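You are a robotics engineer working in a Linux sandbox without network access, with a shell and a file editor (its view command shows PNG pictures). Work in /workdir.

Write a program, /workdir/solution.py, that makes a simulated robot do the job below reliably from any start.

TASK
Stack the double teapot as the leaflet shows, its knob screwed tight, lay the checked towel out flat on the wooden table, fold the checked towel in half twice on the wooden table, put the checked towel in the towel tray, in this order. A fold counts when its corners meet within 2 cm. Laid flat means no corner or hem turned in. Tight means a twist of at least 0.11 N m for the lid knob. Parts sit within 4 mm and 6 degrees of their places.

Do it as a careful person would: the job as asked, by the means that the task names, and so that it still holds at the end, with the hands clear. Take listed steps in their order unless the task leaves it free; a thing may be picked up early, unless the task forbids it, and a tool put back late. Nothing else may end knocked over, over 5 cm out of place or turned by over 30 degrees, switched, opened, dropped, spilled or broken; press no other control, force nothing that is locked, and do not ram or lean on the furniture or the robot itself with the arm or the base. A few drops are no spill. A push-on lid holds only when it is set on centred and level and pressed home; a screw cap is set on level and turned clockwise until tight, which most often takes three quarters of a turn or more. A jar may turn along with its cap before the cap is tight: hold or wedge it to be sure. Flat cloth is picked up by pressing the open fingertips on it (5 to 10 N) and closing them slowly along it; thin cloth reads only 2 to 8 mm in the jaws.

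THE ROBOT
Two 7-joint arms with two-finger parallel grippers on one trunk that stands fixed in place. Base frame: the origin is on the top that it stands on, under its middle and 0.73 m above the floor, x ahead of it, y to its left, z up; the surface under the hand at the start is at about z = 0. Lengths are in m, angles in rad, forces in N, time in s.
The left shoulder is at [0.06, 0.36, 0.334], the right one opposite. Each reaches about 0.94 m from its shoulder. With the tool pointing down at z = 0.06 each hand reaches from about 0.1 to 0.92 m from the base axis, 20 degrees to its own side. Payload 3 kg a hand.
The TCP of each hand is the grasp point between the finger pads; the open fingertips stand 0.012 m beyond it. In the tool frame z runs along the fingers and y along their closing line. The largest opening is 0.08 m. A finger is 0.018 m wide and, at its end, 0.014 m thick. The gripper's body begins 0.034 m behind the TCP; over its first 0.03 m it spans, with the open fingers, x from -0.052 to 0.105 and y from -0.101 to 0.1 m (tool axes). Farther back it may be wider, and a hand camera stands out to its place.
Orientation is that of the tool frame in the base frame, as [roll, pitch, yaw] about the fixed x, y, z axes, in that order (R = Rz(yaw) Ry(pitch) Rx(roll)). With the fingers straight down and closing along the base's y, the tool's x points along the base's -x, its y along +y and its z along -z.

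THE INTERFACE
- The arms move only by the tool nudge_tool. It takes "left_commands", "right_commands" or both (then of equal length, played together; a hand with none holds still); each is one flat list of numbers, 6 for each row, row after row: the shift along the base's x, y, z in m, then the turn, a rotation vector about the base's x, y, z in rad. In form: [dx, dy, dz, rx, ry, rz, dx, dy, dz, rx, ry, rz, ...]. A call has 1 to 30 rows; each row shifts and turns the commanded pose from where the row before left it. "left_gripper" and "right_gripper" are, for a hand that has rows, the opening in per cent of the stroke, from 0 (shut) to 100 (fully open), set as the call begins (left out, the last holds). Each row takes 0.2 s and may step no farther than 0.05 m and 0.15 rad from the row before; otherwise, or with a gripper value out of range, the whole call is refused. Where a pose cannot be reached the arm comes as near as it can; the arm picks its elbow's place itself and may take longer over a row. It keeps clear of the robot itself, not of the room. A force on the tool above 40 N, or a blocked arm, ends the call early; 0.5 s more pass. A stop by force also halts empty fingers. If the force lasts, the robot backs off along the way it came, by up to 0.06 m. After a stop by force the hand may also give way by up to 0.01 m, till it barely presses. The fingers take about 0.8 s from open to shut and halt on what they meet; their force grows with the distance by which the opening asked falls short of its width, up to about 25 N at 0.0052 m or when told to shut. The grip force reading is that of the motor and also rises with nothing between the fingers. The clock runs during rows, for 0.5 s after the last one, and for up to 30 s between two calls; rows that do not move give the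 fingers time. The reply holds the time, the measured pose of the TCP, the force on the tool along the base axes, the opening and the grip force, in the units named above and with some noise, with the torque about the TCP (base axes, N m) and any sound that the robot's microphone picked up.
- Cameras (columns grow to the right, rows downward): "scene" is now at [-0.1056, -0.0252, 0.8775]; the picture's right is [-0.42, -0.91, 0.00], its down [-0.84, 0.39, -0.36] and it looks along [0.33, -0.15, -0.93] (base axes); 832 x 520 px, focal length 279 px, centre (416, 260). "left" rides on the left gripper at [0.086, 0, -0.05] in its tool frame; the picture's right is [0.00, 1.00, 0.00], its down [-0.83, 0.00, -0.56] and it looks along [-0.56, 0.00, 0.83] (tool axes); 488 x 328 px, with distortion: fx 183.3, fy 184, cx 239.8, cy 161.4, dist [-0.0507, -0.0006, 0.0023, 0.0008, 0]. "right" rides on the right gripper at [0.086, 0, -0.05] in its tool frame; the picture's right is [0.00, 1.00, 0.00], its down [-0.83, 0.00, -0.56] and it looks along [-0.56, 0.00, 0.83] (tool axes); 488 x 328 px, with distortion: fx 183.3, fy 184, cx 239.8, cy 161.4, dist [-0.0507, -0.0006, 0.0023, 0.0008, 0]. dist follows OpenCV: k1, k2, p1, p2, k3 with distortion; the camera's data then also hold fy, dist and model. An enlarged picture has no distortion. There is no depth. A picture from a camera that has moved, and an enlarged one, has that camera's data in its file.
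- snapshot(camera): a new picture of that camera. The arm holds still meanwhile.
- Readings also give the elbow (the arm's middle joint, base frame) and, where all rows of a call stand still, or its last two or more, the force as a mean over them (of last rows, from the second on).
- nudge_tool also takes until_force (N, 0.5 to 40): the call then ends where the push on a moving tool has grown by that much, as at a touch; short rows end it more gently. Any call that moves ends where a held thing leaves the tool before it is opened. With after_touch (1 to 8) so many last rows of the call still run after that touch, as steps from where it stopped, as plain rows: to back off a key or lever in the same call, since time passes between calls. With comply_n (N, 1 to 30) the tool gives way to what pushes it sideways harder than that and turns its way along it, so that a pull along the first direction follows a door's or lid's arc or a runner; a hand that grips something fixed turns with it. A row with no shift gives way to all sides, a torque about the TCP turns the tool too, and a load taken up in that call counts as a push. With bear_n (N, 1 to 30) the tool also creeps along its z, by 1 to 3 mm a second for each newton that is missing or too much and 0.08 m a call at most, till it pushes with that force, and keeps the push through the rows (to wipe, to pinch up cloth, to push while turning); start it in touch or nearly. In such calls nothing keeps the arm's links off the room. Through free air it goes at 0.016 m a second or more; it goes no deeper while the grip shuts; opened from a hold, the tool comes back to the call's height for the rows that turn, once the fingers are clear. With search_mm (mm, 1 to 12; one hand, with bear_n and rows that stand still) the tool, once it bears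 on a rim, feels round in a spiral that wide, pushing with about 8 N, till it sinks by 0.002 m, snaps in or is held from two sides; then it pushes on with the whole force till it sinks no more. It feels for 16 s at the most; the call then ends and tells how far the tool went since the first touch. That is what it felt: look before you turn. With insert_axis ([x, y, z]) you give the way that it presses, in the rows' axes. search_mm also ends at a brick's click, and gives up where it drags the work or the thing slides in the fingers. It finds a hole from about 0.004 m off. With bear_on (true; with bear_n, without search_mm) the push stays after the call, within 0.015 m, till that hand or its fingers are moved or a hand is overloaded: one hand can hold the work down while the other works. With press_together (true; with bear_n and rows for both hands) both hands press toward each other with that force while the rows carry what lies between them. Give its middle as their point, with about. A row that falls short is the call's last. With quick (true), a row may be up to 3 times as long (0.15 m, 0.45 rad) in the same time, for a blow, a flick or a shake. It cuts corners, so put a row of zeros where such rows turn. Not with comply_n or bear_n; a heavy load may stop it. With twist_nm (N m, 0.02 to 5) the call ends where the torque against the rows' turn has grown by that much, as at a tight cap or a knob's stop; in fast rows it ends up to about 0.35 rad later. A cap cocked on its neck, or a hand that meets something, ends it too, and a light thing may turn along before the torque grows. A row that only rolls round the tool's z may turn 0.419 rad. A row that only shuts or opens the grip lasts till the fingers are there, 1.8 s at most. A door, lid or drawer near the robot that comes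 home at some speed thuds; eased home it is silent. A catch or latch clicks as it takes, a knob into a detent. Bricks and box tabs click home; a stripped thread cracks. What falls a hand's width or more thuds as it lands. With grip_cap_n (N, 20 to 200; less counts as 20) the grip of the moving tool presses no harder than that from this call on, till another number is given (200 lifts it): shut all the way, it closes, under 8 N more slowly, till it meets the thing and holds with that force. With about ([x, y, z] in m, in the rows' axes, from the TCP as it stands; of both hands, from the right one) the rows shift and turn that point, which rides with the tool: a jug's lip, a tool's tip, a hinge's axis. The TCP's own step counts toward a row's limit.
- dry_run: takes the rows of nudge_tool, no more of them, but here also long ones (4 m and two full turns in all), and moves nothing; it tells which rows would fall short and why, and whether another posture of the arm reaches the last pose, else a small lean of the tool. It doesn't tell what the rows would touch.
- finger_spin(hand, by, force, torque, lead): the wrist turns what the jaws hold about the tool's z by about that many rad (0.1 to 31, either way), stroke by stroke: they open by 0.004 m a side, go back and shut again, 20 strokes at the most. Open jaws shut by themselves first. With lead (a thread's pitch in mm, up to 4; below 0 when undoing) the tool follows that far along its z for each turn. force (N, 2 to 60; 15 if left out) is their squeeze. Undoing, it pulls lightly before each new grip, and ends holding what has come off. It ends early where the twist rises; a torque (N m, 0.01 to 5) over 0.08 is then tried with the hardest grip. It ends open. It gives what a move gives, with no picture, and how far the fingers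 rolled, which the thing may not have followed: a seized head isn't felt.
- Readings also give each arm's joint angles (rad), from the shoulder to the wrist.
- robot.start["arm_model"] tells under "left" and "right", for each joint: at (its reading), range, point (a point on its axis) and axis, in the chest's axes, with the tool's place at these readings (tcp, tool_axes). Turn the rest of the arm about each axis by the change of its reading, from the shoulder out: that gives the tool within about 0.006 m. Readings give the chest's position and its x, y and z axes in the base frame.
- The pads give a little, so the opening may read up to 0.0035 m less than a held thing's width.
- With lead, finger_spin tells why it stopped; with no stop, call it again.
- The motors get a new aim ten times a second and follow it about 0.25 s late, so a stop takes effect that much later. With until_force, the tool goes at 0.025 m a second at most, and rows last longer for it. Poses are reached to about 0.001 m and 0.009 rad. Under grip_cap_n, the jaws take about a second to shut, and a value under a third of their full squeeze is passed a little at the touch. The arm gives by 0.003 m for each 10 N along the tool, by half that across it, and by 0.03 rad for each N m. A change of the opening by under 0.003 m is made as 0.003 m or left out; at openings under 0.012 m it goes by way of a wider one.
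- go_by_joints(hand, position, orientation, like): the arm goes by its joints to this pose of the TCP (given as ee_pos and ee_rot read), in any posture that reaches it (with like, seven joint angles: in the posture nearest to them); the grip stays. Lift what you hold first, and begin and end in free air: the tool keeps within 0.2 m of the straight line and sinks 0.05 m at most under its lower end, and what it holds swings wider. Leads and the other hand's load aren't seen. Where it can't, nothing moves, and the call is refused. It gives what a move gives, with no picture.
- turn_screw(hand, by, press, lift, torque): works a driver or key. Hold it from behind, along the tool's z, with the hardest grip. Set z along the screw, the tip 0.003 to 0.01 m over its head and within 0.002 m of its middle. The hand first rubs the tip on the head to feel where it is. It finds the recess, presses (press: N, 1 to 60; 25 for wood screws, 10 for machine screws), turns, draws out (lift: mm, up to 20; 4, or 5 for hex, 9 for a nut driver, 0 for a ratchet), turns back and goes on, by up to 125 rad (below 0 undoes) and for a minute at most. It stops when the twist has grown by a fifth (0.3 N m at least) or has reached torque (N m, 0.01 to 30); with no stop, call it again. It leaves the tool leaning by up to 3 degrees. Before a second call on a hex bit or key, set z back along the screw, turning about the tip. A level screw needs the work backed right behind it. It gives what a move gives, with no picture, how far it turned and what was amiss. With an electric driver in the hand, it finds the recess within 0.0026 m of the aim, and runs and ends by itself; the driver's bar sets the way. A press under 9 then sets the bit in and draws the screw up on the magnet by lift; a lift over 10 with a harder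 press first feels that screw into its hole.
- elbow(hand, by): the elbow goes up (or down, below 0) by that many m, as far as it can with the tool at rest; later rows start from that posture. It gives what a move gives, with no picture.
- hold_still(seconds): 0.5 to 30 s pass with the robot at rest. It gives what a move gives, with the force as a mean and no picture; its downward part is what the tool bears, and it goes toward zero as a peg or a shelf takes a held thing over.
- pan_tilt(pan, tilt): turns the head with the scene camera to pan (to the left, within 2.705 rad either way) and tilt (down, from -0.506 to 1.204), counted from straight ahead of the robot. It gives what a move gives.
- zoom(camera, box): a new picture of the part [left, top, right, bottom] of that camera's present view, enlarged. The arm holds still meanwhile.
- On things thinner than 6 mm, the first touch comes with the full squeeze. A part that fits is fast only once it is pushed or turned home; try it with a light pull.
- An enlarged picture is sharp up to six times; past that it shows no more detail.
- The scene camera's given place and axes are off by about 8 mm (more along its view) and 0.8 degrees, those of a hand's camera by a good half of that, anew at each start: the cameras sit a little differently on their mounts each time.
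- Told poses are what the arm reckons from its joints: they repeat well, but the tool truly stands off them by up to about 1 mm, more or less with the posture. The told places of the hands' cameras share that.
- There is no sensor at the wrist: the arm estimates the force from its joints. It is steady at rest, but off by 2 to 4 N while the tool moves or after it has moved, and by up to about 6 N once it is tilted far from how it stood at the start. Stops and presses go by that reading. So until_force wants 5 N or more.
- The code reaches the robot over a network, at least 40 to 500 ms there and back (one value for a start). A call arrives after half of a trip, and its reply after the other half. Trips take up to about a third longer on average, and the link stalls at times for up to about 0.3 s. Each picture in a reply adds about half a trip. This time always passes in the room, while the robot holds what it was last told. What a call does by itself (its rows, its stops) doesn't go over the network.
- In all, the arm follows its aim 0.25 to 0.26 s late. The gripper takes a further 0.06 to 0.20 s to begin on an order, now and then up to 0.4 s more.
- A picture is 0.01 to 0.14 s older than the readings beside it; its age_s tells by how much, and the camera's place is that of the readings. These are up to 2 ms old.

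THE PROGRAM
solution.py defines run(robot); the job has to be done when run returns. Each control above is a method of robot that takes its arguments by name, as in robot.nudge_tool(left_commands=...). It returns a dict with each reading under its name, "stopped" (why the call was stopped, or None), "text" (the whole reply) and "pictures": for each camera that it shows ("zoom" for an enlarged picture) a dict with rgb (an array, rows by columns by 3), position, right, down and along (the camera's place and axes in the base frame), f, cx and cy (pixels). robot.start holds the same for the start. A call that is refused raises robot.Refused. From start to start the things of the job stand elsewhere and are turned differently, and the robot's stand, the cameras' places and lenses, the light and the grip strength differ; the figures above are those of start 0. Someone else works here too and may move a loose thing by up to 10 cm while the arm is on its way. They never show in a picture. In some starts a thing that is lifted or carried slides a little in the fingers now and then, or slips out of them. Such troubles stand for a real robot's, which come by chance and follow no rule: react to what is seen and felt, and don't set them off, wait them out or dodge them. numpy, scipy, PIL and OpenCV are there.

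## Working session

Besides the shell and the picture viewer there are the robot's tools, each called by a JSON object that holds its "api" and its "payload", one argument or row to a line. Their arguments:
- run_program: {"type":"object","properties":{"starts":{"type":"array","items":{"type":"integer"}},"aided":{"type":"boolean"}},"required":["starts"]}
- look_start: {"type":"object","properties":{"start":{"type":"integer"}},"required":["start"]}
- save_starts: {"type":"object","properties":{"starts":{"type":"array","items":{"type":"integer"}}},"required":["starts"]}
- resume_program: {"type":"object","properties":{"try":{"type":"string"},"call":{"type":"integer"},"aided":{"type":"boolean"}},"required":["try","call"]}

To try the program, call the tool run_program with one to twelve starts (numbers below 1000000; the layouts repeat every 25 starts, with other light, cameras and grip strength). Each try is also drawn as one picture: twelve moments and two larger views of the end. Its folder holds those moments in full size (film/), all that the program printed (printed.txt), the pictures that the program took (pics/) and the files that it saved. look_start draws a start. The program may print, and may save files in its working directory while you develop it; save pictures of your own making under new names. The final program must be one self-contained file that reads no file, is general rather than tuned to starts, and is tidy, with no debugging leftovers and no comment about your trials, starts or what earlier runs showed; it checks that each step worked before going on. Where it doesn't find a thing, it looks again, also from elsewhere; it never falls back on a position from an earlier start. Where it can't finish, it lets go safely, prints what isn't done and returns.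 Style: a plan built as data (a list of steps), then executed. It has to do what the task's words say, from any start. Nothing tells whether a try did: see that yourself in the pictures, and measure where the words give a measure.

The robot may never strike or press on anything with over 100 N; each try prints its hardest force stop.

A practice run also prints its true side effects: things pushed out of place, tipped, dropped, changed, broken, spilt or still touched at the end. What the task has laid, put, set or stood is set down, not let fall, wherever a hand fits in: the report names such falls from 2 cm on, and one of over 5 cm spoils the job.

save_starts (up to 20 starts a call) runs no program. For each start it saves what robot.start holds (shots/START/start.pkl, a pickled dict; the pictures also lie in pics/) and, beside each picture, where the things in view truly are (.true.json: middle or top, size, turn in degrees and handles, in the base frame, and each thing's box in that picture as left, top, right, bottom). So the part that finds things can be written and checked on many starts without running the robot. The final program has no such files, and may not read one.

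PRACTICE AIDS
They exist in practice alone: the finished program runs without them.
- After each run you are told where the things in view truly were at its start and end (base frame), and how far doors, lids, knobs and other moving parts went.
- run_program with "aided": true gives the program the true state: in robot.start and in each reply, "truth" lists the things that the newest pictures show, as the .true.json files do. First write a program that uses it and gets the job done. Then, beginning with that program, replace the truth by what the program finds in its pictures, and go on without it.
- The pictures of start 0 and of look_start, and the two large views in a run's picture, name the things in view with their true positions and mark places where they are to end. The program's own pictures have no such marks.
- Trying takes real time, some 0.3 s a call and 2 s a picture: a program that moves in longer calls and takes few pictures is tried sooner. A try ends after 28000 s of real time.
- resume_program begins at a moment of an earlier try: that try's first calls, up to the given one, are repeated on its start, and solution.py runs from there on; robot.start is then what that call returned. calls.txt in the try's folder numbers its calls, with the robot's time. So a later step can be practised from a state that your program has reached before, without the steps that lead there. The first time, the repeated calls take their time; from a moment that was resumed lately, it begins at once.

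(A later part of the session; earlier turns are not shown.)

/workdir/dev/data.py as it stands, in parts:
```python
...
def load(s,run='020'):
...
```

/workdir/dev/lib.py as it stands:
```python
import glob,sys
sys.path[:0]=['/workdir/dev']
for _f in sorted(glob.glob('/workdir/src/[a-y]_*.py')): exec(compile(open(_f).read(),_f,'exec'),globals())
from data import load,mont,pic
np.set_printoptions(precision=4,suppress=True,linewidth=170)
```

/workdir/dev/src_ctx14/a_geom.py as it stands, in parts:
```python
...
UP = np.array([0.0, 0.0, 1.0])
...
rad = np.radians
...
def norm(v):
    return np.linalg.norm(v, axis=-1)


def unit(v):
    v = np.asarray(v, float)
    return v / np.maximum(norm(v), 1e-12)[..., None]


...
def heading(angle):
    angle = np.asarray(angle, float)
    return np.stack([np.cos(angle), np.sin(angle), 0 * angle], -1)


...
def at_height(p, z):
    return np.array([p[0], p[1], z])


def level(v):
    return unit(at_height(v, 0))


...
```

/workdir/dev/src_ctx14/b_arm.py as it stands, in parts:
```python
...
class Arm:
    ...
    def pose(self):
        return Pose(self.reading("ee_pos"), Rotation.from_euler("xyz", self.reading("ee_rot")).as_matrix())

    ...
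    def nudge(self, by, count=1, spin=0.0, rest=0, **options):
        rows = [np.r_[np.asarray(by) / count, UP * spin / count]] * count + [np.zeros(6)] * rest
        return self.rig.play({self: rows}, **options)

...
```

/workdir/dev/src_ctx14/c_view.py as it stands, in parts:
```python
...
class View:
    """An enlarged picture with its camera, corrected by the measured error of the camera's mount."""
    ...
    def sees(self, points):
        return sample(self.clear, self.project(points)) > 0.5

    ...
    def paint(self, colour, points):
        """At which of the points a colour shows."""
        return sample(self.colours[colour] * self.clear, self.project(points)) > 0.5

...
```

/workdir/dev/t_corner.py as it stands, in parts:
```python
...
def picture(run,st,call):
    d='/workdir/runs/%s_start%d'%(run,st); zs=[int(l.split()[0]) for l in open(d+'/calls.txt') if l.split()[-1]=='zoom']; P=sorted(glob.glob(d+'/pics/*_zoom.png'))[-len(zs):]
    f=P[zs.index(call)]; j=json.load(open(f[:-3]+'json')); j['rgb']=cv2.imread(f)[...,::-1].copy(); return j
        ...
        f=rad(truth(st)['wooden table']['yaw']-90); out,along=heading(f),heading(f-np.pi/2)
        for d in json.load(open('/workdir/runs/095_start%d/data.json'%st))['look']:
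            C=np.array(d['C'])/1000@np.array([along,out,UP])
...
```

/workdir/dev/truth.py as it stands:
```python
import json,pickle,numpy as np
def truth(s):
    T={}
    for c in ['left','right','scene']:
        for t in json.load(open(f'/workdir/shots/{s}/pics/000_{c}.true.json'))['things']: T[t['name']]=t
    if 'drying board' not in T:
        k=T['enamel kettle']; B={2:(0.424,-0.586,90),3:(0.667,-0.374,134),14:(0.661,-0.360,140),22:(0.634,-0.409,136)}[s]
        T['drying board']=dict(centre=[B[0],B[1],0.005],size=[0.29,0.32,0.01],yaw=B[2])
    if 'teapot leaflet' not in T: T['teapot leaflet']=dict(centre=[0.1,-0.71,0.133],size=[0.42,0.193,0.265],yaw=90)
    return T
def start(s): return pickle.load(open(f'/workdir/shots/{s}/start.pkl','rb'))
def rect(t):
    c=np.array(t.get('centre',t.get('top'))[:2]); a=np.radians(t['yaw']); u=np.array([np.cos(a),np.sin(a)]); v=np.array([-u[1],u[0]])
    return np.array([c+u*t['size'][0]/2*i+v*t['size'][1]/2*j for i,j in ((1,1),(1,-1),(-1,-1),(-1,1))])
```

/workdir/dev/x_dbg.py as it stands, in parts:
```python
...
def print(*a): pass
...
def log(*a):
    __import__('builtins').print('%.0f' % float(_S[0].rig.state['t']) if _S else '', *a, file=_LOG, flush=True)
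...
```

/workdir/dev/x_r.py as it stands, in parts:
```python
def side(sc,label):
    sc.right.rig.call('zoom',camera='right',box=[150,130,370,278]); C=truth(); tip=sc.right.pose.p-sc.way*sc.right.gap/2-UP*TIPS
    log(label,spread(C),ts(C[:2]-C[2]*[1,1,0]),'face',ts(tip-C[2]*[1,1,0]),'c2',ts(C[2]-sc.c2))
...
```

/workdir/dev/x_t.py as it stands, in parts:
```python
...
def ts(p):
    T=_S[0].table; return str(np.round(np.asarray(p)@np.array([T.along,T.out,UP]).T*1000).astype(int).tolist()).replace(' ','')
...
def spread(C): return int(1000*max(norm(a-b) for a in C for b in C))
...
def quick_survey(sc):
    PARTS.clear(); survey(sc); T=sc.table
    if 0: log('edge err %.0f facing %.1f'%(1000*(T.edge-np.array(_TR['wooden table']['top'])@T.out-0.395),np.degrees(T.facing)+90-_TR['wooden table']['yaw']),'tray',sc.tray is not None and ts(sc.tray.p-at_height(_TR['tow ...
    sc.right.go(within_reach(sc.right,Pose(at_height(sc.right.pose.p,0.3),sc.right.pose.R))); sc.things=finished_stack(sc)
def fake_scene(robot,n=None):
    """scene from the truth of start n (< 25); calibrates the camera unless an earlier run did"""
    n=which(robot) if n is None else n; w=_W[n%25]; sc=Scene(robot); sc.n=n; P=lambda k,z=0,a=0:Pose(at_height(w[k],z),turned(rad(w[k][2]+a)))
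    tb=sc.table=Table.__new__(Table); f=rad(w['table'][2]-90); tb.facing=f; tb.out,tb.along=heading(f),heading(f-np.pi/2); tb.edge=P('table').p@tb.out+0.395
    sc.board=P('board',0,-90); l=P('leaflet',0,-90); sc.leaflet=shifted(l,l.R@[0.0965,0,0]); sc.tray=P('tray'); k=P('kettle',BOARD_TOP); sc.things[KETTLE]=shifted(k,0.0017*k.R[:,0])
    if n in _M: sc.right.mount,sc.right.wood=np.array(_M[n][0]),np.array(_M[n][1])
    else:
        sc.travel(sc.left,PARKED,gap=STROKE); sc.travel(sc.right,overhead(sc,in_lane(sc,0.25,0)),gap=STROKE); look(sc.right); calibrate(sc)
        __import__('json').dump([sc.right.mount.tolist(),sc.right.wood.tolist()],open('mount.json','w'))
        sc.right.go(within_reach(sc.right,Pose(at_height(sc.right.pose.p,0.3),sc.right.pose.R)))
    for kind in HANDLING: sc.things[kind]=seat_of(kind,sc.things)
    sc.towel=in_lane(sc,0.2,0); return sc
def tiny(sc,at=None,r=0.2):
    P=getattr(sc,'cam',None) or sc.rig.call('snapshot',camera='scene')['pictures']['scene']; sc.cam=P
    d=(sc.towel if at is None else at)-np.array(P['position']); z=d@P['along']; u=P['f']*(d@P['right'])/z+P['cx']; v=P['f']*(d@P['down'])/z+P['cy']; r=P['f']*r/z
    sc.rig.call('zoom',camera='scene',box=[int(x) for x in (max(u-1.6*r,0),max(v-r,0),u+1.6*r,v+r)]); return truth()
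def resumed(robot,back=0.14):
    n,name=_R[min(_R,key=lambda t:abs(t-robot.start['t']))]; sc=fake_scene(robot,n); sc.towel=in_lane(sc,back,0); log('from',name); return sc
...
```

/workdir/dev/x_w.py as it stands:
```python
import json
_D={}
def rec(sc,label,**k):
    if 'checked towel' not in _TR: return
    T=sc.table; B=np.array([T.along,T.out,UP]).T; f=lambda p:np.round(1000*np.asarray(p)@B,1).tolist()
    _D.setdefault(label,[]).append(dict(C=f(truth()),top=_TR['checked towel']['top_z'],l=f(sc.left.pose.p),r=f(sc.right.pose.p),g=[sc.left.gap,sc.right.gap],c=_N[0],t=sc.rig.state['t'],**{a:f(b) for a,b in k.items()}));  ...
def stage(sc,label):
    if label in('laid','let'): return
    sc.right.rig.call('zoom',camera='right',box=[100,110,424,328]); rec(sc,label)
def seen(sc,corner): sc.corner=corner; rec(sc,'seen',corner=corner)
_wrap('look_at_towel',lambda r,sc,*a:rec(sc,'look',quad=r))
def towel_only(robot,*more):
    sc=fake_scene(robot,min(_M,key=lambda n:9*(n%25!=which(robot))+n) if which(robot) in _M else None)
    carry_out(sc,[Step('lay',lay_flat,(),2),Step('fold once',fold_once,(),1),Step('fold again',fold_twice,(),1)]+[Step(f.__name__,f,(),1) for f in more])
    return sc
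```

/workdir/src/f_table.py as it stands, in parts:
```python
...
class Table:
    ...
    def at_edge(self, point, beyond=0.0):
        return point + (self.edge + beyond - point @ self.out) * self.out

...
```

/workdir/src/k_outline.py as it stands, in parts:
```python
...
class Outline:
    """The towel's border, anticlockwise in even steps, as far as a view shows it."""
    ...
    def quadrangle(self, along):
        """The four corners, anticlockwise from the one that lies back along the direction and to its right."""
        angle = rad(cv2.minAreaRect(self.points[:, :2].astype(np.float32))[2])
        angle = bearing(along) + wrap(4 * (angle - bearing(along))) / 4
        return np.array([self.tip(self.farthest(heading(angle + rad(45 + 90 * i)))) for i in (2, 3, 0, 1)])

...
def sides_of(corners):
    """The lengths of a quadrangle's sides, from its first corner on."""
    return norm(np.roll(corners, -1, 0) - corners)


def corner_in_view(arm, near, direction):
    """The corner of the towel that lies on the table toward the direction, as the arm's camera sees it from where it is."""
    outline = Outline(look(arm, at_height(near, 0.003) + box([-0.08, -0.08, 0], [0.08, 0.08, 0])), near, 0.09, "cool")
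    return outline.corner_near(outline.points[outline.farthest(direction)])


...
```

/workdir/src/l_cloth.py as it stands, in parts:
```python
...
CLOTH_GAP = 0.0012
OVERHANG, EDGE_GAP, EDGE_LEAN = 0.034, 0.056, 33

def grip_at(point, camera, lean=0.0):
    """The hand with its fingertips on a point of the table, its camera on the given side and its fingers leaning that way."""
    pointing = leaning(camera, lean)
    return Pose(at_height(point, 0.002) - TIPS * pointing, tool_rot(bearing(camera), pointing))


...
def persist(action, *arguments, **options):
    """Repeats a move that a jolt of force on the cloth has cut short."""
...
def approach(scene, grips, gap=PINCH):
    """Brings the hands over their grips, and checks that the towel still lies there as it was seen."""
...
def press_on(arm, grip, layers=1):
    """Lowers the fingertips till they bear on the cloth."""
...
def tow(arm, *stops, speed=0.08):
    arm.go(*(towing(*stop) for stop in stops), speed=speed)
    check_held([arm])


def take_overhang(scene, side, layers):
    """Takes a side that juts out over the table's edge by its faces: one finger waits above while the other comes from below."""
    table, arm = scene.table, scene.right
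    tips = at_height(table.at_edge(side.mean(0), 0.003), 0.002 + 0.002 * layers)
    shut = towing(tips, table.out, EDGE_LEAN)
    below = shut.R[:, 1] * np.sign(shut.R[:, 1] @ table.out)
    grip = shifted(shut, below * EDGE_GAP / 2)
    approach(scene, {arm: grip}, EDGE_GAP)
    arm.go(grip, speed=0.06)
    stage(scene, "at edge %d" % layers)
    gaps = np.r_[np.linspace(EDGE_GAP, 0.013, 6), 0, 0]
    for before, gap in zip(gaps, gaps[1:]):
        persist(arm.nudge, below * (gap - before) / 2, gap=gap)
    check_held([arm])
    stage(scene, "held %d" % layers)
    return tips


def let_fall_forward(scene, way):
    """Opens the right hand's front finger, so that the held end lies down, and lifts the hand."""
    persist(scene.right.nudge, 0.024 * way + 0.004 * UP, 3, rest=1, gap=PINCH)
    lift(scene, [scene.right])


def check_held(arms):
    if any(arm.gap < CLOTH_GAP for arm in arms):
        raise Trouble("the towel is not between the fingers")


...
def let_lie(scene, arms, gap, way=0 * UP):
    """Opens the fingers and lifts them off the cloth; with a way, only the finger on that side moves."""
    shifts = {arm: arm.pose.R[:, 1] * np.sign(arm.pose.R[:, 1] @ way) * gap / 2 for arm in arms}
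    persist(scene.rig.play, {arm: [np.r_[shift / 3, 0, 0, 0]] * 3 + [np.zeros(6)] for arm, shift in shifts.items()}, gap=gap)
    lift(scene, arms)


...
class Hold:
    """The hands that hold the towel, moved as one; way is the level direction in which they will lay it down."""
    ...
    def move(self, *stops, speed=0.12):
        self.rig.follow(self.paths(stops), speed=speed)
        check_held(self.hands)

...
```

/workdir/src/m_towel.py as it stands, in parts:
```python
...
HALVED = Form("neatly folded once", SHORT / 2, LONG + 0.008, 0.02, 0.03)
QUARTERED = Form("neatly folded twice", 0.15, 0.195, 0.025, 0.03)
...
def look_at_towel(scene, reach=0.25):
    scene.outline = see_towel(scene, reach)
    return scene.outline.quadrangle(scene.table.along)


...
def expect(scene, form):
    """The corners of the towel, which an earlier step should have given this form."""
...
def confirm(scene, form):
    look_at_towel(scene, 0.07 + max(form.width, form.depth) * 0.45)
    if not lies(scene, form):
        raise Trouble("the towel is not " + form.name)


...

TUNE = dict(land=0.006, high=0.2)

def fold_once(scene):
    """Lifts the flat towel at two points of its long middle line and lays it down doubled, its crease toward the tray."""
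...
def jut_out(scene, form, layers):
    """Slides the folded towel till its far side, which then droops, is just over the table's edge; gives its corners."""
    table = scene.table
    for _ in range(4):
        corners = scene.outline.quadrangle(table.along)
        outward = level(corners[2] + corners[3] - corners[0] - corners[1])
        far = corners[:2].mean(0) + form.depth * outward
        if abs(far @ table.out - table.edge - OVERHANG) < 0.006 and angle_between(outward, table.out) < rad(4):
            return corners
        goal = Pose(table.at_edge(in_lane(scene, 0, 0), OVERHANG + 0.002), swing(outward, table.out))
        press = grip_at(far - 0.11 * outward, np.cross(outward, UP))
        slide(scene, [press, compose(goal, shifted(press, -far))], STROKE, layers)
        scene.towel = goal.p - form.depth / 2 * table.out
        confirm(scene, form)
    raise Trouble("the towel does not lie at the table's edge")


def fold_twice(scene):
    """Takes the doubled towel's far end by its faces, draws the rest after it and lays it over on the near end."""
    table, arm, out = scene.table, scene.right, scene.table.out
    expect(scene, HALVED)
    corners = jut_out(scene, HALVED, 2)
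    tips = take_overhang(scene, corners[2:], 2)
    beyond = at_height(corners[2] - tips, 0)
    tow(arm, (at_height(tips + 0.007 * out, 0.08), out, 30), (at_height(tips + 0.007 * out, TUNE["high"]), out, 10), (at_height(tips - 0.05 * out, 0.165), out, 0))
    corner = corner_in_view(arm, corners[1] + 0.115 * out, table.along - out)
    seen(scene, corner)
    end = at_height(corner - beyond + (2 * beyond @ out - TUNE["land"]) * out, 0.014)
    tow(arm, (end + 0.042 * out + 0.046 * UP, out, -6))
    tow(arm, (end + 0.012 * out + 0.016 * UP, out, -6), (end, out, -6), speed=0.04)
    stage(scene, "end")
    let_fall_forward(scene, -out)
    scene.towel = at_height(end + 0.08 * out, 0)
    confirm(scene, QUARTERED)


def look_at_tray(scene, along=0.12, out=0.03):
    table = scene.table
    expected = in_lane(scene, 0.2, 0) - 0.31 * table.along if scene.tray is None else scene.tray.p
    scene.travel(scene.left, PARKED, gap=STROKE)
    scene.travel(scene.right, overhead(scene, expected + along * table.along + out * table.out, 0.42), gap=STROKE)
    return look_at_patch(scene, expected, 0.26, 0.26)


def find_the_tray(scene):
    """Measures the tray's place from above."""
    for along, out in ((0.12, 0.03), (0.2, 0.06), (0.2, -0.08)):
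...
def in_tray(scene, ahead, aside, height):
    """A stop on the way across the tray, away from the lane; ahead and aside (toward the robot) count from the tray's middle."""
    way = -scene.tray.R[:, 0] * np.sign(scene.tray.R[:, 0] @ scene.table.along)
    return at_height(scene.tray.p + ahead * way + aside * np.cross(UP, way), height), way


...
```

```bash
cd /workdir && cat runs/059_start5/mount.json; echo; cat > dev/t_edge.py <<'E'
from t_corner import *
from truth import truth
M=json.load(open('/workdir/runs/127_start5/mount.json')); T=truth(5)['wooden table']; print(T)
f=rad(T['yaw']-90); out,along=heading(f),heading(f-np.pi/2)
d='/workdir/runs/129_start5/pics/'
for p in sorted(glob.glob(d+'*_zoom.png'))[-7:]:
    j=json.load(open(p[:-3]+'json')); j['rgb']=cv2.imread(p)[...,::-1].copy(); v=View(j,np.array(M[0]),np.array(M[1]))
    steps=np.arange(0.38,0.43,0.0005); r=[]
    for t in (0.18,0.2,0.46,0.48):
        P=t*along+steps[:,None]*out; w=v.paint('wood',P); r.append(round(1000*steps[min(w.sum(),99)],1) if v.sees(P).all() else None)
    print(p[-12:],np.round(np.array(j['position'])@np.array([along,out,UP]).T,3),r)
E
cd dev && python t_edge.py
```

```text
[[0.001229037621557868, -0.0013486449203740933, 0.011976665277917655, 0.0013616461609374695, -0.004642403616923179, 0.007666862864957274], [0.27646589279174805, -0.45650243759155273]]
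{'name': 'wooden table', 'top': [0.265, -0.251, 0.0], 'size': [1.38, 0.79], 'yaw': 135.0}
125_zoom.png [0.331 0.151 0.387] [None, None, None, None]
127_zoom.png [0.419 0.235 0.115] [None, None, None, None]
136_zoom.png [0.331 0.239 0.386] [np.float64(414.5), np.float64(414.5), np.float64(413.5), np.float64(413.5)]
138_zoom.png [0.416 0.329 0.114] [None, None, None, None]
146_zoom.png [0.331 0.248 0.385] [np.float64(414.5), np.float64(414.0), np.float64(414.0), np.float64(414.0)]
148_zoom.png [0.417 0.476 0.098] [None, np.float64(429.0), None, None]
153_zoom.png [-0.06  -0.083  0.878] [np.float64(401.5), np.float64(401.5), np.float64(403.0), np.float64(403.0)]
```

```bash
cd /workdir && cat > dev/t_edge.py <<'E'
from t_corner import *
from truth import truth
import re
for run in sys.argv[1:]:
  for d in sorted(glob.glob('/workdir/runs/%s_start*'%run)):
    st=int(d.split('start')[1]); T=truth(st%25)['wooden table']
    ms=[m for m in sorted(glob.glob('/workdir/runs/*_start%d/mount.json'%st))]
    if not ms or not os.path.exists(d+'/data.json'): continue
    M=json.load(open(ms[-1])); f=rad(T['yaw']-90); out,along=heading(f),heading(f-np.pi/2); e=np.array(T['top'])@out+0.395
    L=[x for x in json.load(open(d+'/data.json')).get('look',[]) if norm(np.array(x['C'][0])-x['C'][2])>470]
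    if not L: continue
    x=L[0]; v=View(picture(run,st,x['c']),np.array(M[0]),np.array(M[1])); steps=np.arange(-0.025,0.025,0.0005); r=[]
    C=np.array(x['C']); t0=C[:,0].mean()/1000
    for t in (-0.17,0.17):
        P=(t0+t)*along+(e+steps[:,None])*out; w=v.paint('wood',P); r.append(float(round(1000*steps[min(w.sum(),99)],1)) if v.sees(P).all() else None)
    Q=Outline(v,C.mean(0)/1000@np.array([along,out,UP]),0.35).quadrangle(along)@np.array([along,out,UP]).T*1000
    D=np.array([Q[norm(Q-c).argmin()]-c for c in C])[:,:2]
    print(st,ms[-1].split('/')[3][:3],'mount z %.1f'%(1000*M[0][2]),'edge err',r,'corner err',str(np.round(D).astype(int).tolist()).replace(' ',''))
E
sed -i '1a import os' dev/t_edge.py; cd dev && python t_edge.py 119 112
```

```text
0 044 mount z 3.0 edge err [9.0, 10.5] corner err [[1,-4],[1,0],[3,-2],[1,-5]]
1 095 mount z -1.2 edge err [6.0, 5.5] corner err [[1,3],[3,2],[3,-2],[5,-2]]
15 119 mount z 7.6 edge err [None, None] corner err [[0,-2],[1,0],[0,0],[-1,-5]]
18 119 mount z -2.2 edge err [4.0, 6.0] corner err [[0,0],[1,1],[3,-2],[-1,-3]]
2 095 mount z 7.1 edge err [9.5, 8.0] corner err [[0,1],[0,2],[2,-2],[4,-3]]
23 119 mount z -3.7 edge err [8.5, 8.5] corner err [[-1,-4],[1,-1],[1,-1],[-3,-5]]
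3 048 mount z 5.2 edge err [None, None] corner err [[1,1],[1,0],[4,-2],[4,-4]]
5 127 mount z 12.1 edge err [None, None] corner err [[-1,0],[1,1],[1,-1],[3,-2]]
6 095 mount z 4.4 edge err [7.0, -13.5] corner err [[0,-2],[0,-1],[1,-1],[2,-3]]
100 112 mount z -4.0 edge err [None, 9.5] corner err [[2,-5],[0,0],[-2,2],[3,-2]]
101 112 mount z 3.3 edge err [6.5, 7.5] corner err [[0,-3],[1,2],[3,0],[1,-4]]
104 112 mount z -1.8 edge err [5.5, 5.5] corner err [[-2,0],[2,1],[1,-2],[3,-3]]
105 112 mount z -3.4 edge err [8.0, 7.5] corner err [[-3,1],[1,1],[2,-1],[1,-1]]
109 112 mount z -11.2 edge err [8.5, 10.5] corner err [[1,-3],[1,0],[3,-1],[-3,-1]]
112 112 mount z 7.6 edge err [6.5, 5.5] corner err [[0,-1],[1,1],[2,-2],[3,-2]]
119 112 mount z -11.4 edge err [8.5, 8.0] corner err [[-1,-2],[0,0],[0,0],[-3,-4]]
```

```bash
cd /workdir && python - <<'E'
p='src/m_towel.py'; s=open(p).read()
s=s.replace('''    table = scene.table
    for _ in range(4):
        corners = scene.outline.quadrangle(table.along)
        outward = level(corners[2] + corners[3] - corners[0] - corners[1])
        far = corners[:2].mean(0) + form.depth * outward
        if abs(far @ table.out - table.edge - OVERHANG) < 0.006 and''','''    table, depth = scene.table, form.depth - 0.005
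    for _ in range(4):
        corners = scene.outline.quadrangle(table.along)
        outward, depth = level(corners[2] + corners[3] - corners[0] - corners[1]), max(depth, sides_of(corners)[1::2].mean())
        far = corners[:2].mean(0) + depth * outward
        if abs(far @ table.out - table.edge - OVERHANG) < 0.005 and''')
s=s.replace('OVERHANG + 0.002), swing','OVERHANG + 0.001), swing').replace('goal.p - form.depth / 2 * table.out','goal.p - depth / 2 * table.out')
open(p,'w').write(s)
p='src/l_cloth.py'; s=open(p).read()
s=s.replace('= 0.034, 0.056, 33','= 0.027, 0.056, 33').replace('table.at_edge(side.mean(0), 0.003)','table.at_edge(side.mean(0), -0.003)')
open(p,'w').write(s)
E
sed -i "s/tb.edge=P('table').p@tb.out+0.395/tb.edge=P('table').p@tb.out+0.402/" dev/x_t.py
./mx dev/x_w.py
```

```text
(no output)
```

{"api": "resume_program", "payload": {
  "try": "124_start5",
  "call": 91,
  "aided": true
}}

```text
start 5: the program ran to its end; ended at 246 s after 40 calls; force stops 0; side effects: none; picture: runs/130_start5/film.png
truly, at the start (base frame, m): enamel kettle middle [0.559, -0.315, 0.06], turned 45.0 degrees; enamel teapot middle [0.733, -0.476, 0.045], turned 49.0 degrees; tea strainer middle [0.85, -0.352, 0.032], turned -153.0 degrees; teapot lid middle [0.762, -0.23, 0.026], turned 89.0 degrees; knob collar middle [0.516, -0.124, 0.004], turned 52.0 degrees; lid knob middle [0.677, -0.117, 0.01], turned -78.0 degrees; checked towel middle [0.387, -0.03, 0.01], its own corners [[0.573, -0.005, 0.001], [0.36, 0.169, 0.001], [0.385, -0.038, 0.012], [0.399, -0.235, 0.002]], 60% lying open; wooden table top [0.265, -0.251, 0.0], turned 135.0 degrees; towel tray top [0.156, 0.129, 0.004], turned 133.0 degrees; teapot leaflet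 middle [0.49, -0.661, 0.133], turned 138.0 degrees; drying board middle [0.622, -0.339, 0.005], turned 135.0 degrees
truly, at the end (base frame, m): enamel kettle middle [0.559, -0.315, 0.06], turned 45.0 degrees; enamel teapot middle [0.733, -0.476, 0.045], turned 49.0 degrees; tea strainer middle [0.85, -0.352, 0.032], turned -153.0 degrees; teapot lid middle [0.762, -0.23, 0.026], turned 89.0 degrees; knob collar middle [0.516, -0.124, 0.004], turned 52.0 degrees; lid knob middle [0.677, -0.117, 0.01], turned -78.0 degrees; checked towel middle [0.156, 0.135, 0.009], its own corners [[0.15, 0.024, 0.009], [0.119, 0.03, 0.005], [0.119, 0.01, 0.005], [0.146, 0.023, 0.009]], 29% lying open; wooden table top [0.265, -0.251, 0.0], turned 135.0 degrees; towel tray top [0.156, 0.129, 0.004], turned 133.0 degrees; towel tray middle [0.156, 0.129, 0.015], turned 133.0 degrees
```

```bash
cd /workdir && ./sm 130 200 | tr ';' '\n'; C=4 dev/last 8 0.6 130
```

```text
5: from 124:5:91
 see .0319 [146 199 168 208] mis 7 c3 F2 17 [[-11,11,7],[-13,6,1],[0,0,1],[-4,13,8]] z28
 [19,202,0]
 slide [0,90,0]
 see .0315 [146 197 163 206] mis 6 c12 F2 17 [[-11,12,7],[-13,6,1],[0,0,1],[-4,13,8]] z27
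 at edge 4 17 [[-11,12,7],[-13,6,1],[0,0,1],[-4,13,8]] c2 [403,242,1] tcp [330,441,5] 0.027 g56.0 c18
 held 4 20 [[-8,17,9],[-13,6,1],[0,0,1],[-2,16,8]] c2 [404,238,1] tcp [331,417,20] 0.03 g5.0 c26
 up 41 [[10,-6,64],[-11,9,31],[0,0,28],[8,-7,60]] c2 [388,373,28] tcp [330,383,232] 0.242 g5.0 c28
 over 41 [[11,-6,65],[-10,7,31],[0,0,28],[8,-7,61]] c2 [76,78,28] tcp [17,89,232] 0.243 g4.9 c30
 touch 26 [[11,16,7],[-16,17,5],[0,0,5],[8,18,7]] c2 [71,70,5] tcp [16,131,151] 0.162 g5.0 c32
 in 35 [[12,33,9],[-13,15,5],[0,0,5],[10,28,9]] c2 [77,91,5] tcp [21,280,33] 0.043 g5.0 c34
 put 34 [[12,32,9],[-14,14,5],[0,0,5],[10,28,9]] c2 [77,91,5] tcp [22,281,83] 0.035 g40.0 c37
 free 34 [[12,32,9],[-14,14,5],[0,0,5],[10,28,9]]
 
```

View /workdir/pics/m0.png

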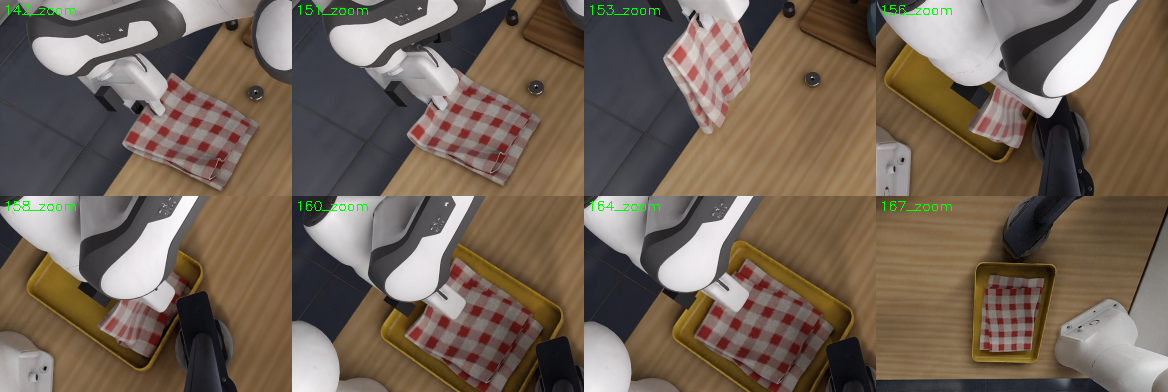

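```bash
cd /workdir; sed -n '/^def scoop/,/^def [a-r,t-z]/p' dev/src_ctx14/l_cloth.py; sed -n '/^def in_tray/,/^def chosen/p' dev/src_ctx14/m_towel.py; grep -n "SCOOP" dev/src_ctx14/*.py | head -3; grep -n "TRAY" src/d_shapes.py src/f_table.py | head
```

```text
def scoop_grip(kind, edge, outward, camera, lean=0.0):
    """The hand with one fingertip on the layers and the other, a little lower, on the table just outside their edge."""
    tilt = kind.step / (kind.gap + 0.014)
    pointing = unit(-UP - tilt * outward + np.tan(lean) * camera)
    height = (kind.gap / 2 + 0.014) * tilt + 0.009 * abs(lean)
    return Pose(at_height(edge - (kind.gap / 2 - 0.008) * outward, height) - TIPS * pointing, tool_rot(bearing(camera), pointing))


def move_one_finger(scene, arms, gaps, side):
def scoop(scene, kind, grips, outward):
    """Pins the layers with the inner finger while the outer one sweeps their edge up against it."""
    approach(scene, grips, kind.gap)
    bear_on(scene, grips, 3, kind.press)
    move_one_finger(scene, grips, np.r_[np.linspace(kind.gap, 0.013, 11), 0], outward + 2 * UP * kind.sink / kind.gap)
    persist(scene.rig.play, {arm: [np.zeros(6)] for arm in grips})
    scene.rig.play({arm: [np.r_[UP * 0.006, 0, 0, 0]] * 2 for arm in grips})
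    check_held(grips)


def check_held(arms):
def in_tray(scene, ahead, aside, height):
    """A stop on the way across the tray, away from the lane; ahead and aside (toward the robot) count from the tray's middle."""
    way = -scene.tray.R[:, 0] * np.sign(scene.tray.R[:, 0] @ scene.table.along)
    return at_height(scene.tray.p + ahead * way + aside * np.cross(UP, way), height), way


def put_in_tray(scene):
    """Takes the folded towel by its first crease, swings it round its open end and draws it over the rim with that end trailing."""
    arm, corners, points = scene.right, expect(scene, QUARTERED), scene.obstacles()
    middle, outward = corners.mean(0), level(corners[2] + corners[3] - corners[0] - corners[1])
    aside = np.cross(UP, outward)
    crease = scene.outline.points[np.abs((scene.outline.points - middle) @ aside) < 0.01]
    crease = middle + outward * ((crease - middle) @ outward).max()
    find_the_tray(scene)
    grips = [scoop_grip(CREASE_SCOOP, crease, outward, camera) for camera in (aside, -aside)]
    scoop(scene, CREASE_SCOOP, {arm: min(grips, key=lambda grip: abs(arm.roll(grip) + rad(25)) + 9 * (not workable(scene, arm, grip, points)))}, outward)
    stage(scene, "scooped")
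    hold = Hold(scene, [arm], outward)
    tail = hold.middle - 0.11 * outward
    for ahead, aside in itertools.product((0.05, 0.04, 0.03, 0.02), (0.015, 0.03, 0.042, 0.054, 0.0)):
        stops = [in_tray(scene, along, aside, height) for along, height in ((-0.17, 0.06), (-0.1, 0.11), (0.02, 0.11), (ahead, 0.03))]
        swings = np.linspace(0, wrap(bearing(stops[0][0] - tail) - bearing(outward)), 4)[1:]
        stops = [(at_height(tail + 0.11 * turned(angle) @ outward, 0.035), turned(0.75 * angle) @ outward) for angle in swings] + stops
        if scene.rig.allows(hold.paths(stops)):
            break
    hold.move(*stops[:-2], speed=0.05)
    stage(scene, "up")
    hold.move(*stops[-2:], speed=0.05)
    stage(scene, "in %.2f %.3f" % (ahead, aside))
    let_lie(scene, [arm], 0.03)
    stage(scene, "put")
    smooth(scene, hold, [in_tray(scene, along, aside, height) for along, height in ((ahead - 0.035, 0.085), (ahead - 0.035, TIPS + 0.026), (ahead, TIPS + 0.026))], STROKE)
    scene.towel = scene.tray.p
    scene.outline = Outline(look_at_tray(scene), scene.tray.p, 0.2)
    stage(scene, "free")
    if (np.abs(carry(inverse(scene.tray), scene.outline.points)[:, :2]) > TRAY_HALF + 0.025).any():
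        raise Trouble("the towel is not wholly in the tray")


def chosen(*a):
dev/src_ctx14/l_cloth.py:7:END_SCOOP, CREASE_SCOOP = Scoop(0.076, 0.0036, 0.002, 0.0008), Scoop(0.076, 0.0, 0.002, 0.0)
dev/src_ctx14/m_towel.py:154:    scoop(scene, END_SCOOP, {left: scoop_grip(END_SCOOP, corners[3] - 0.016 * across, outward, across, -rad(12)),
dev/src_ctx14/m_towel.py:155:                             right: scoop_grip(END_SCOOP, corners[0] + 0.016 * across, outward, -across)}, outward)
src/d_shapes.py:82:TRAY_HALF, TRAY_TOP = np.array([0.1025, 0.135]), 0.03
src/d_shapes.py:83:TRAY_RIM = np.vstack([np.linspace(a, b, 25) for a, b in itertools.combinations(box([*-TRAY_HALF, TRAY_TOP], [*TRAY_HALF, TRAY_TOP])[::2], 2)
src/f_table.py:62:    points = GRID[largest(grown(grown(painted(views, "yellow", GRID + UP * TRAY_TOP), -1), 1))]
src/f_table.py:66:    if np.abs(np.sort(size) - 2 * TRAY_HALF).max() > 0.025:
```

```bash
cd /workdir && sed -n '/^Scoop/p;/^def bear_on/,/^def pinch/p;/^def move_one_finger/,/^def scoop(/p' dev/src_ctx14/l_cloth.py; python - <<'E'
import sys; sys.path.insert(0,'dev')
from truth import truth
import numpy as np
for n in range(25):
    T=truth(n); f=np.radians(T['wooden table']['yaw']-90); out=np.array([np.cos(f),np.sin(f)]); al=np.array([np.sin(f),-np.cos(f)]); t=T['towel tray']; p=np.array(t.get('top',t.get('centre'))[:2]); k=np.array(T['enamel kettle']['centre'][:2])
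    print(n,'(%d,%d,%d°) k%d'%(1000*p@al,1000*p@out,t['yaw']-T['wooden table']['yaw'],1000*k@al),end='; ')
E
```

```text
Scoop = namedtuple("Scoop", "gap step press sink")
def bear_on(scene, grips, layers, depth):
    """Sets the fingertips on the cloth and presses them in, less deeply if a jolt of force ends that."""
    for arm, grip in grips.items():
        press_on(arm, grip, layers)
    for share in (1, 0.6, 0.3):
        with contextlib.suppress(Trouble):
            scene.rig.play({arm: [np.r_[-UP * depth * share, 0, 0, 0]] for arm in grips})
            break
    note(grips)


def pinch(scene, grips, depth=0.001):
def move_one_finger(scene, arms, gaps, side):
    """Takes the fingers through these openings, while the hands move so that only the finger on the given side stirs."""
    for before, gap in zip(gaps, gaps[1:]):
        persist(scene.rig.play, {arm: [np.r_[side * (gap - before) / 2, 0, 0, 0]] for arm in arms}, gap=gap)


def scoop(scene, kind, grips, outward):
0 (28,229,-12°) k618; 1 (105,242,4°) k668; 2 (-113,352,-25°) k524; 3 (86,202,1°) k674; 4 (31,241,11°) k634; 5 (19,201,-2°) k618; 6 (12,229,-15°) k618; 7 (55,214,0°) k618; 8 (35,236,4°) k618; 9 (-8,240,-12°) k567; 10 (-58,362,-4°) k518; 11 (45,230,-7°) k618; 12 (-16,220,-14°) k618; 13 (-5,220,2°) k567; 14 (15,239,3°) k662; 15 (7,236,17°) k618; 16 (-110,418,9°) k542; 17 (17,219,-9°) k618; 18 (-14,204,-3°) k642; 19 (-19,233,6°) k670; 20 (-11,200,1°) k618; 21 (8,224,10°) k618; 22 (38,208,2°) k675; 23 (4,212,-6°) k618; 24 (-83,370,6°) k518; 
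```

```bash
cd /workdir && cat > dev/x_sc.py <<'E'
def stage(sc,label):
    C=tiny(sc,at=sc.right.pose.p*[1,1,0],r=0.17); log(label,spread(C),ts(C-C[2]*[1,1,0]),'c2',ts(C[2]),'tcp',ts(sc.right.pose.p),_TR['checked towel']['top_z'],'g%.1f c%d'%(1000*sc.right.gap,_N[0]))
def scoop(scene,edge,outward,gap,camera):
    arm=scene.right; grip=grip_at(edge-(gap/2-0.008)*outward,camera)
    approach(scene,{arm:grip},gap); press_on(arm,grip,3)
    with contextlib.suppress(Trouble): arm.nudge(-0.002*UP)
    gaps=np.r_[np.linspace(gap,0.013,8),0,0]
    for before,g in zip(gaps,gaps[1:]): persist(arm.nudge,outward*(g-before)/2,gap=g)
    arm.nudge(0.012*UP,2); check_held([arm])
def transfer(sc,gap,along,high):
    arm,out=sc.right,sc.table.out
    C=look_at_towel(sc,0.16); outward=-level(C[1]+C[2]-C[0]-C[3]); edge=C[0]+along*unit(C[3]-C[0]); log(ts(C))
    scoop(sc,edge,outward,gap,np.cross(UP,outward)*-1); stage(sc,'scooped')
    hold=Hold(sc,[arm],outward); mid=(hold.middle-C.mean(0)); ahead,aside=mid@outward,mid@np.cross(UP,outward)
    hold.move((hold.middle+0.02*outward+0.03*UP,outward),in_tray(sc,-0.14,aside,high),speed=0.05); stage(sc,'up')
    hold.move(in_tray(sc,ahead-0.02,aside,high),speed=0.05); stage(sc,'over')
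    hold.move(in_tray(sc,ahead,aside,0.03),speed=0.05); stage(sc,'in')
    let_lie(sc,[arm],0.04); stage(sc,'put')
    look_at_tray(sc); C=truth(); log('free',spread(C),ts(C-C[2]*[1,1,0]))
E
cat > dev/x_e.py <<'E'
def run(robot): transfer(resumed(robot,0.15),0.05,0.09,0.1)
E
./mx dev/x_w.py dev/x_sc.py
```

```text
(no output)
```

{"api": "resume_program", "payload": {
  "try": "124_start5",
  "call": 91,
  "aided": true
}}

```text
start 5: the program ran to its end; ended at 230 s after 32 calls; force stops 0; side effects: none; picture: runs/131_start5/film.png
truly, at the start (base frame, m): enamel kettle middle [0.559, -0.315, 0.06], turned 45.0 degrees; enamel teapot middle [0.733, -0.476, 0.045], turned 49.0 degrees; tea strainer middle [0.85, -0.352, 0.032], turned -153.0 degrees; teapot lid middle [0.762, -0.23, 0.026], turned 89.0 degrees; knob collar middle [0.516, -0.124, 0.004], turned 52.0 degrees; lid knob middle [0.677, -0.117, 0.01], turned -78.0 degrees; checked towel middle [0.387, -0.03, 0.01], its own corners [[0.573, -0.005, 0.001], [0.36, 0.169, 0.001], [0.385, -0.038, 0.012], [0.399, -0.235, 0.002]], 60% lying open; wooden table top [0.265, -0.251, 0.0], turned 135.0 degrees; towel tray top [0.156, 0.129, 0.004], turned 133.0 degrees; teapot leaflet middle [0.49, -0.661, 0.133], turned 138.0 degrees; drying board middle [0.622, -0.339, 0.005], turned 135.0 degrees
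truly, at the end (base frame, m): enamel kettle middle [0.559, -0.315, 0.06], turned 45.0 degrees; enamel teapot middle [0.733, -0.476, 0.045], turned 49.0 degrees; tea strainer middle [0.85, -0.352, 0.032], turned -153.0 degrees; teapot lid middle [0.762, -0.23, 0.026], turned 89.0 degrees; knob collar middle [0.516, -0.124, 0.004], turned 52.0 degrees; lid knob middle [0.677, -0.117, 0.01], turned -78.0 degrees; checked towel middle [0.158, 0.129, 0.012], its own corners [[0.113, 0.036, 0.01], [0.128, 0.018, 0.005], [0.12, 0.013, 0.005], [0.128, 0.028, 0.014]], 25% lying open; wooden table top [0.265, -0.251, 0.0], turned 135.0 degrees; towel tray top [0.156, 0.129, 0.004], turned 133.0 degrees; towel tray middle [0.156, 0.129, 0.015], turned 133.0 degrees
```

```bash
cd /workdir && ./sm 131 200 | tr ';' '\n'; C=3 dev/last 6 0.7 131
```

```text
5: from 124:5:91
 see .0320 [147 198 168 209] mis 8 c3 F2 17 [[-11,11,7],[-13,6,1],[0,0,1],[-4,13,8]] z28
 [[261,141,0],[407,151,0],[415,349,0],[247,349,0]]
 scooped 23 [[-21,9,7],[-13,6,1],[0,0,1],[-3,16,11]] c2 [425,156,1] tcp [297,232,26] 0.041 g3.1 c20
 up 28 [[-27,8,5],[-11,8,1],[0,0,1],[-5,15,9]] c2 [238,95,1] tcp [159,182,100] 0.113 g3.1 c22
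 over 30 [[-28,9,10],[2,9,5],[0,0,5],[-4,16,13]] c2 [72,95,5] tcp [2,188,101] 0.114 g3.1 c24
 in 29 [[-27,11,10],[1,9,5],[0,0,5],[-6,17,16]] c2 [74,94,5] tcp [-17,187,31] 0.045 g3.1 c26
 put 24 [[-21,11,10],[2,9,5],[0,0,5],[-5,16,14]] c2 [76,94,5] tcp [-17,187,80] 0.043 g40.0 c29
 free 24 [[-21,11,10],[2,9,5],[0,0,5],[-5,16,14]]
 
```

View /workdir/pics/m0.png

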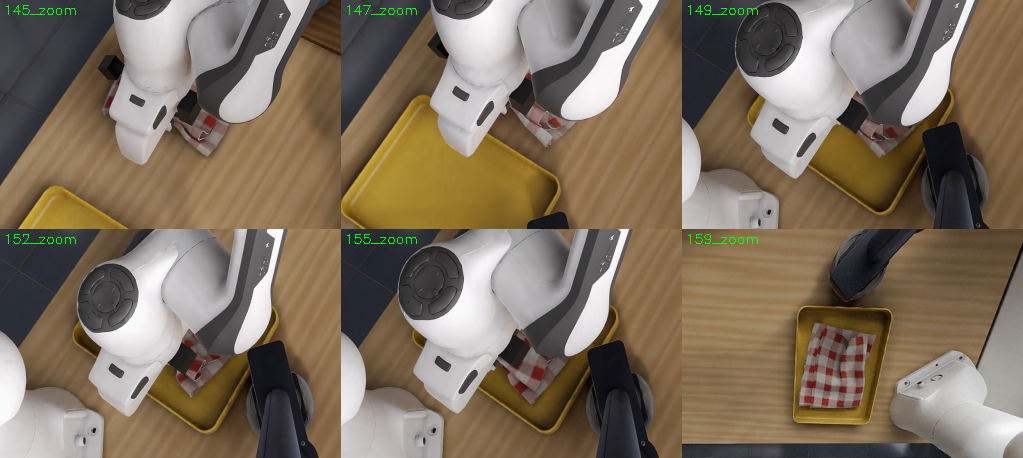

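```bash
cd /workdir; cat > dev/x_sc.py <<'E'
def stage(sc,label):
    C=tiny(sc,at=sc.right.pose.p*[1,1,0],r=0.2); log(label,spread(C),ts(C-C[2]*[1,1,0]),'c2',ts(C[2]),'tcp',ts(sc.right.pose.p),'g%.1f c%d'%(1000*sc.right.gap,_N[0]))
def seen(sc,corner): log('corner',ts(corner))
E
python - <<'E'
p='/workdir/src/m_towel.py'; s=open(p).read()
a=s.index('def fold_twice'); b=s.index('def look_at_tray')
s=s[:a]+'''def fold_twice(scene):
    """Hangs the doubled towel from one end, lays the other end down at the table's edge and brings the held one over on it."""
    table, arm, out = scene.table, scene.right, scene.table.out
    expect(scene, HALVED)
    corners = jut_out(scene, HALVED, 2)
    tips = take_overhang(scene, corners[2:], 2)
    beyond = at_height(corners[2] - tips, 0)

    def stop(back, height, lean):
        return at_height(tips - back * out, height), out, lean

    tow(arm, stop(0, 0.08, 30), stop(0.05, 0.25, 10), stop(0.1, 0.41, 0), speed=0.1)
    stage(scene, "hung")
    tow(arm, stop(0.01, 0.4, 0), stop(0.06, 0.345, 0))
    stage(scene, "touch")
    tow(arm, stop(0.285, 0.2, 0), stop(0.23, 0.165, 0))
    stage(scene, "half")
    corner = corner_in_view(arm, corners[2] - 0.06 * out, table.along + out)
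    seen(scene, corner)
    end = at_height(corner - beyond + TUNE["land"] * out, 0.014)
    tow(arm, (end - 0.042 * out + 0.046 * UP, out, TUNE["lean"]))
    tow(arm, (end - 0.012 * out + 0.016 * UP, out, TUNE["lean"]), (end, out, TUNE["lean"]), speed=0.04)
    stage(scene, "end")
    let_fall_forward(scene, out)
    scene.towel = at_height(end - 0.08 * out, 0)
    confirm(scene, QUARTERED)


'''+s[b:]
s=s.replace('TUNE = dict(land=0.006, high=0.2)','TUNE = dict(land=0.006, lean=6)')
open(p,'w').write(s)
E
cat > dev/x_e.py <<'E'
def run(robot):
    sc=resumed(robot,0.22); fold_once(sc); fold_twice(sc)
E
./mx dev/x_w.py dev/x_sc.py
```

```text
(no output)
```

{"api": "resume_program", "payload": {
  "try": "119_start5",
  "call": 25,
  "aided": true
}}

```text
start 5: the program crashed; ended at 113 s after 26 calls; force stops 2, the hardest at 40 N; side effects: none; picture: runs/132_start5/film.png
truly, at the start (base frame, m): enamel kettle middle [0.559, -0.315, 0.06], turned 45.0 degrees; enamel teapot middle [0.733, -0.476, 0.045], turned 49.0 degrees; tea strainer middle [0.85, -0.352, 0.032], turned -153.0 degrees; teapot lid middle [0.762, -0.23, 0.026], turned 89.0 degrees; knob collar middle [0.516, -0.124, 0.004], turned 52.0 degrees; lid knob middle [0.677, -0.117, 0.01], turned -78.0 degrees; checked towel middle [0.387, -0.03, 0.01], its own corners [[0.573, -0.005, 0.001], [0.36, 0.169, 0.001], [0.385, -0.038, 0.012], [0.399, -0.235, 0.002]], 60% lying open; wooden table top [0.265, -0.251, 0.0], turned 135.0 degrees; towel tray top [0.156, 0.129, 0.004], turned 133.0 degrees; teapot leaflet middle [0.49, -0.661, 0.133], turned 138.0 degrees; drying board middle [0.622, -0.339, 0.005], turned 135.0 degrees
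truly, at the end (base frame, m): enamel kettle middle [0.559, -0.315, 0.06], turned 45.0 degrees; enamel teapot middle [0.733, -0.476, 0.045], turned 49.0 degrees; tea strainer middle [0.85, -0.352, 0.032], turned -153.0 degrees; teapot lid middle [0.762, -0.23, 0.026], turned 89.0 degrees; knob collar middle [0.516, -0.124, 0.004], turned 52.0 degrees; lid knob middle [0.677, -0.117, 0.01], turned -78.0 degrees; checked towel middle [0.385, -0.11, 0.003], its own corners [[0.575, -0.008, 0.003], [0.322, -0.229, 0.001], [0.328, -0.245, 0.001], [0.568, -0.023, 0.002]], 51% lying open; wooden table top [0.265, -0.251, 0.0], turned 135.0 degrees; towel tray top [0.156, 0.129, 0.004], turned 133.0 degrees
Traceback (most recent call last):
  File "solution.py", line 2147, in run
    sc=resumed(robot,0.22); fold_once(sc); fold_twice(sc)
                            ~~~~~~~~~^^^^
  File "solution.py", line 1808, in fold_once
    confirm(scene, HALVED)
    ~~~~~~~^^^^^^^^^^^^^^^
  File "solution.py", line 1707, in confirm
    raise Trouble("the towel is not " + form.name)
<run_path>.Trouble: the towel is not neatly folded once
```

```bash
cd /workdir && ./sm 132 200 | tr ';' '\n'; C=4 dev/last 12 0.62 132
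```

```text
5: from 119:5:25
 see .1136 [288 393 291 394] mis 12 c3 o0.99 t0.01 z [1 1]
 pinch l 2.8 r 2.2
 doubled 357 [[4,356,25],[-11,2,8],[0,0,2],[7,341,23]] c2 [329,49,2] tcp [346,110,170] g2.2 c17
 see .0566 [151 359 138 399] mis 15 c26 F1 [-6,16,1] [-16,7,0] e413
 
```

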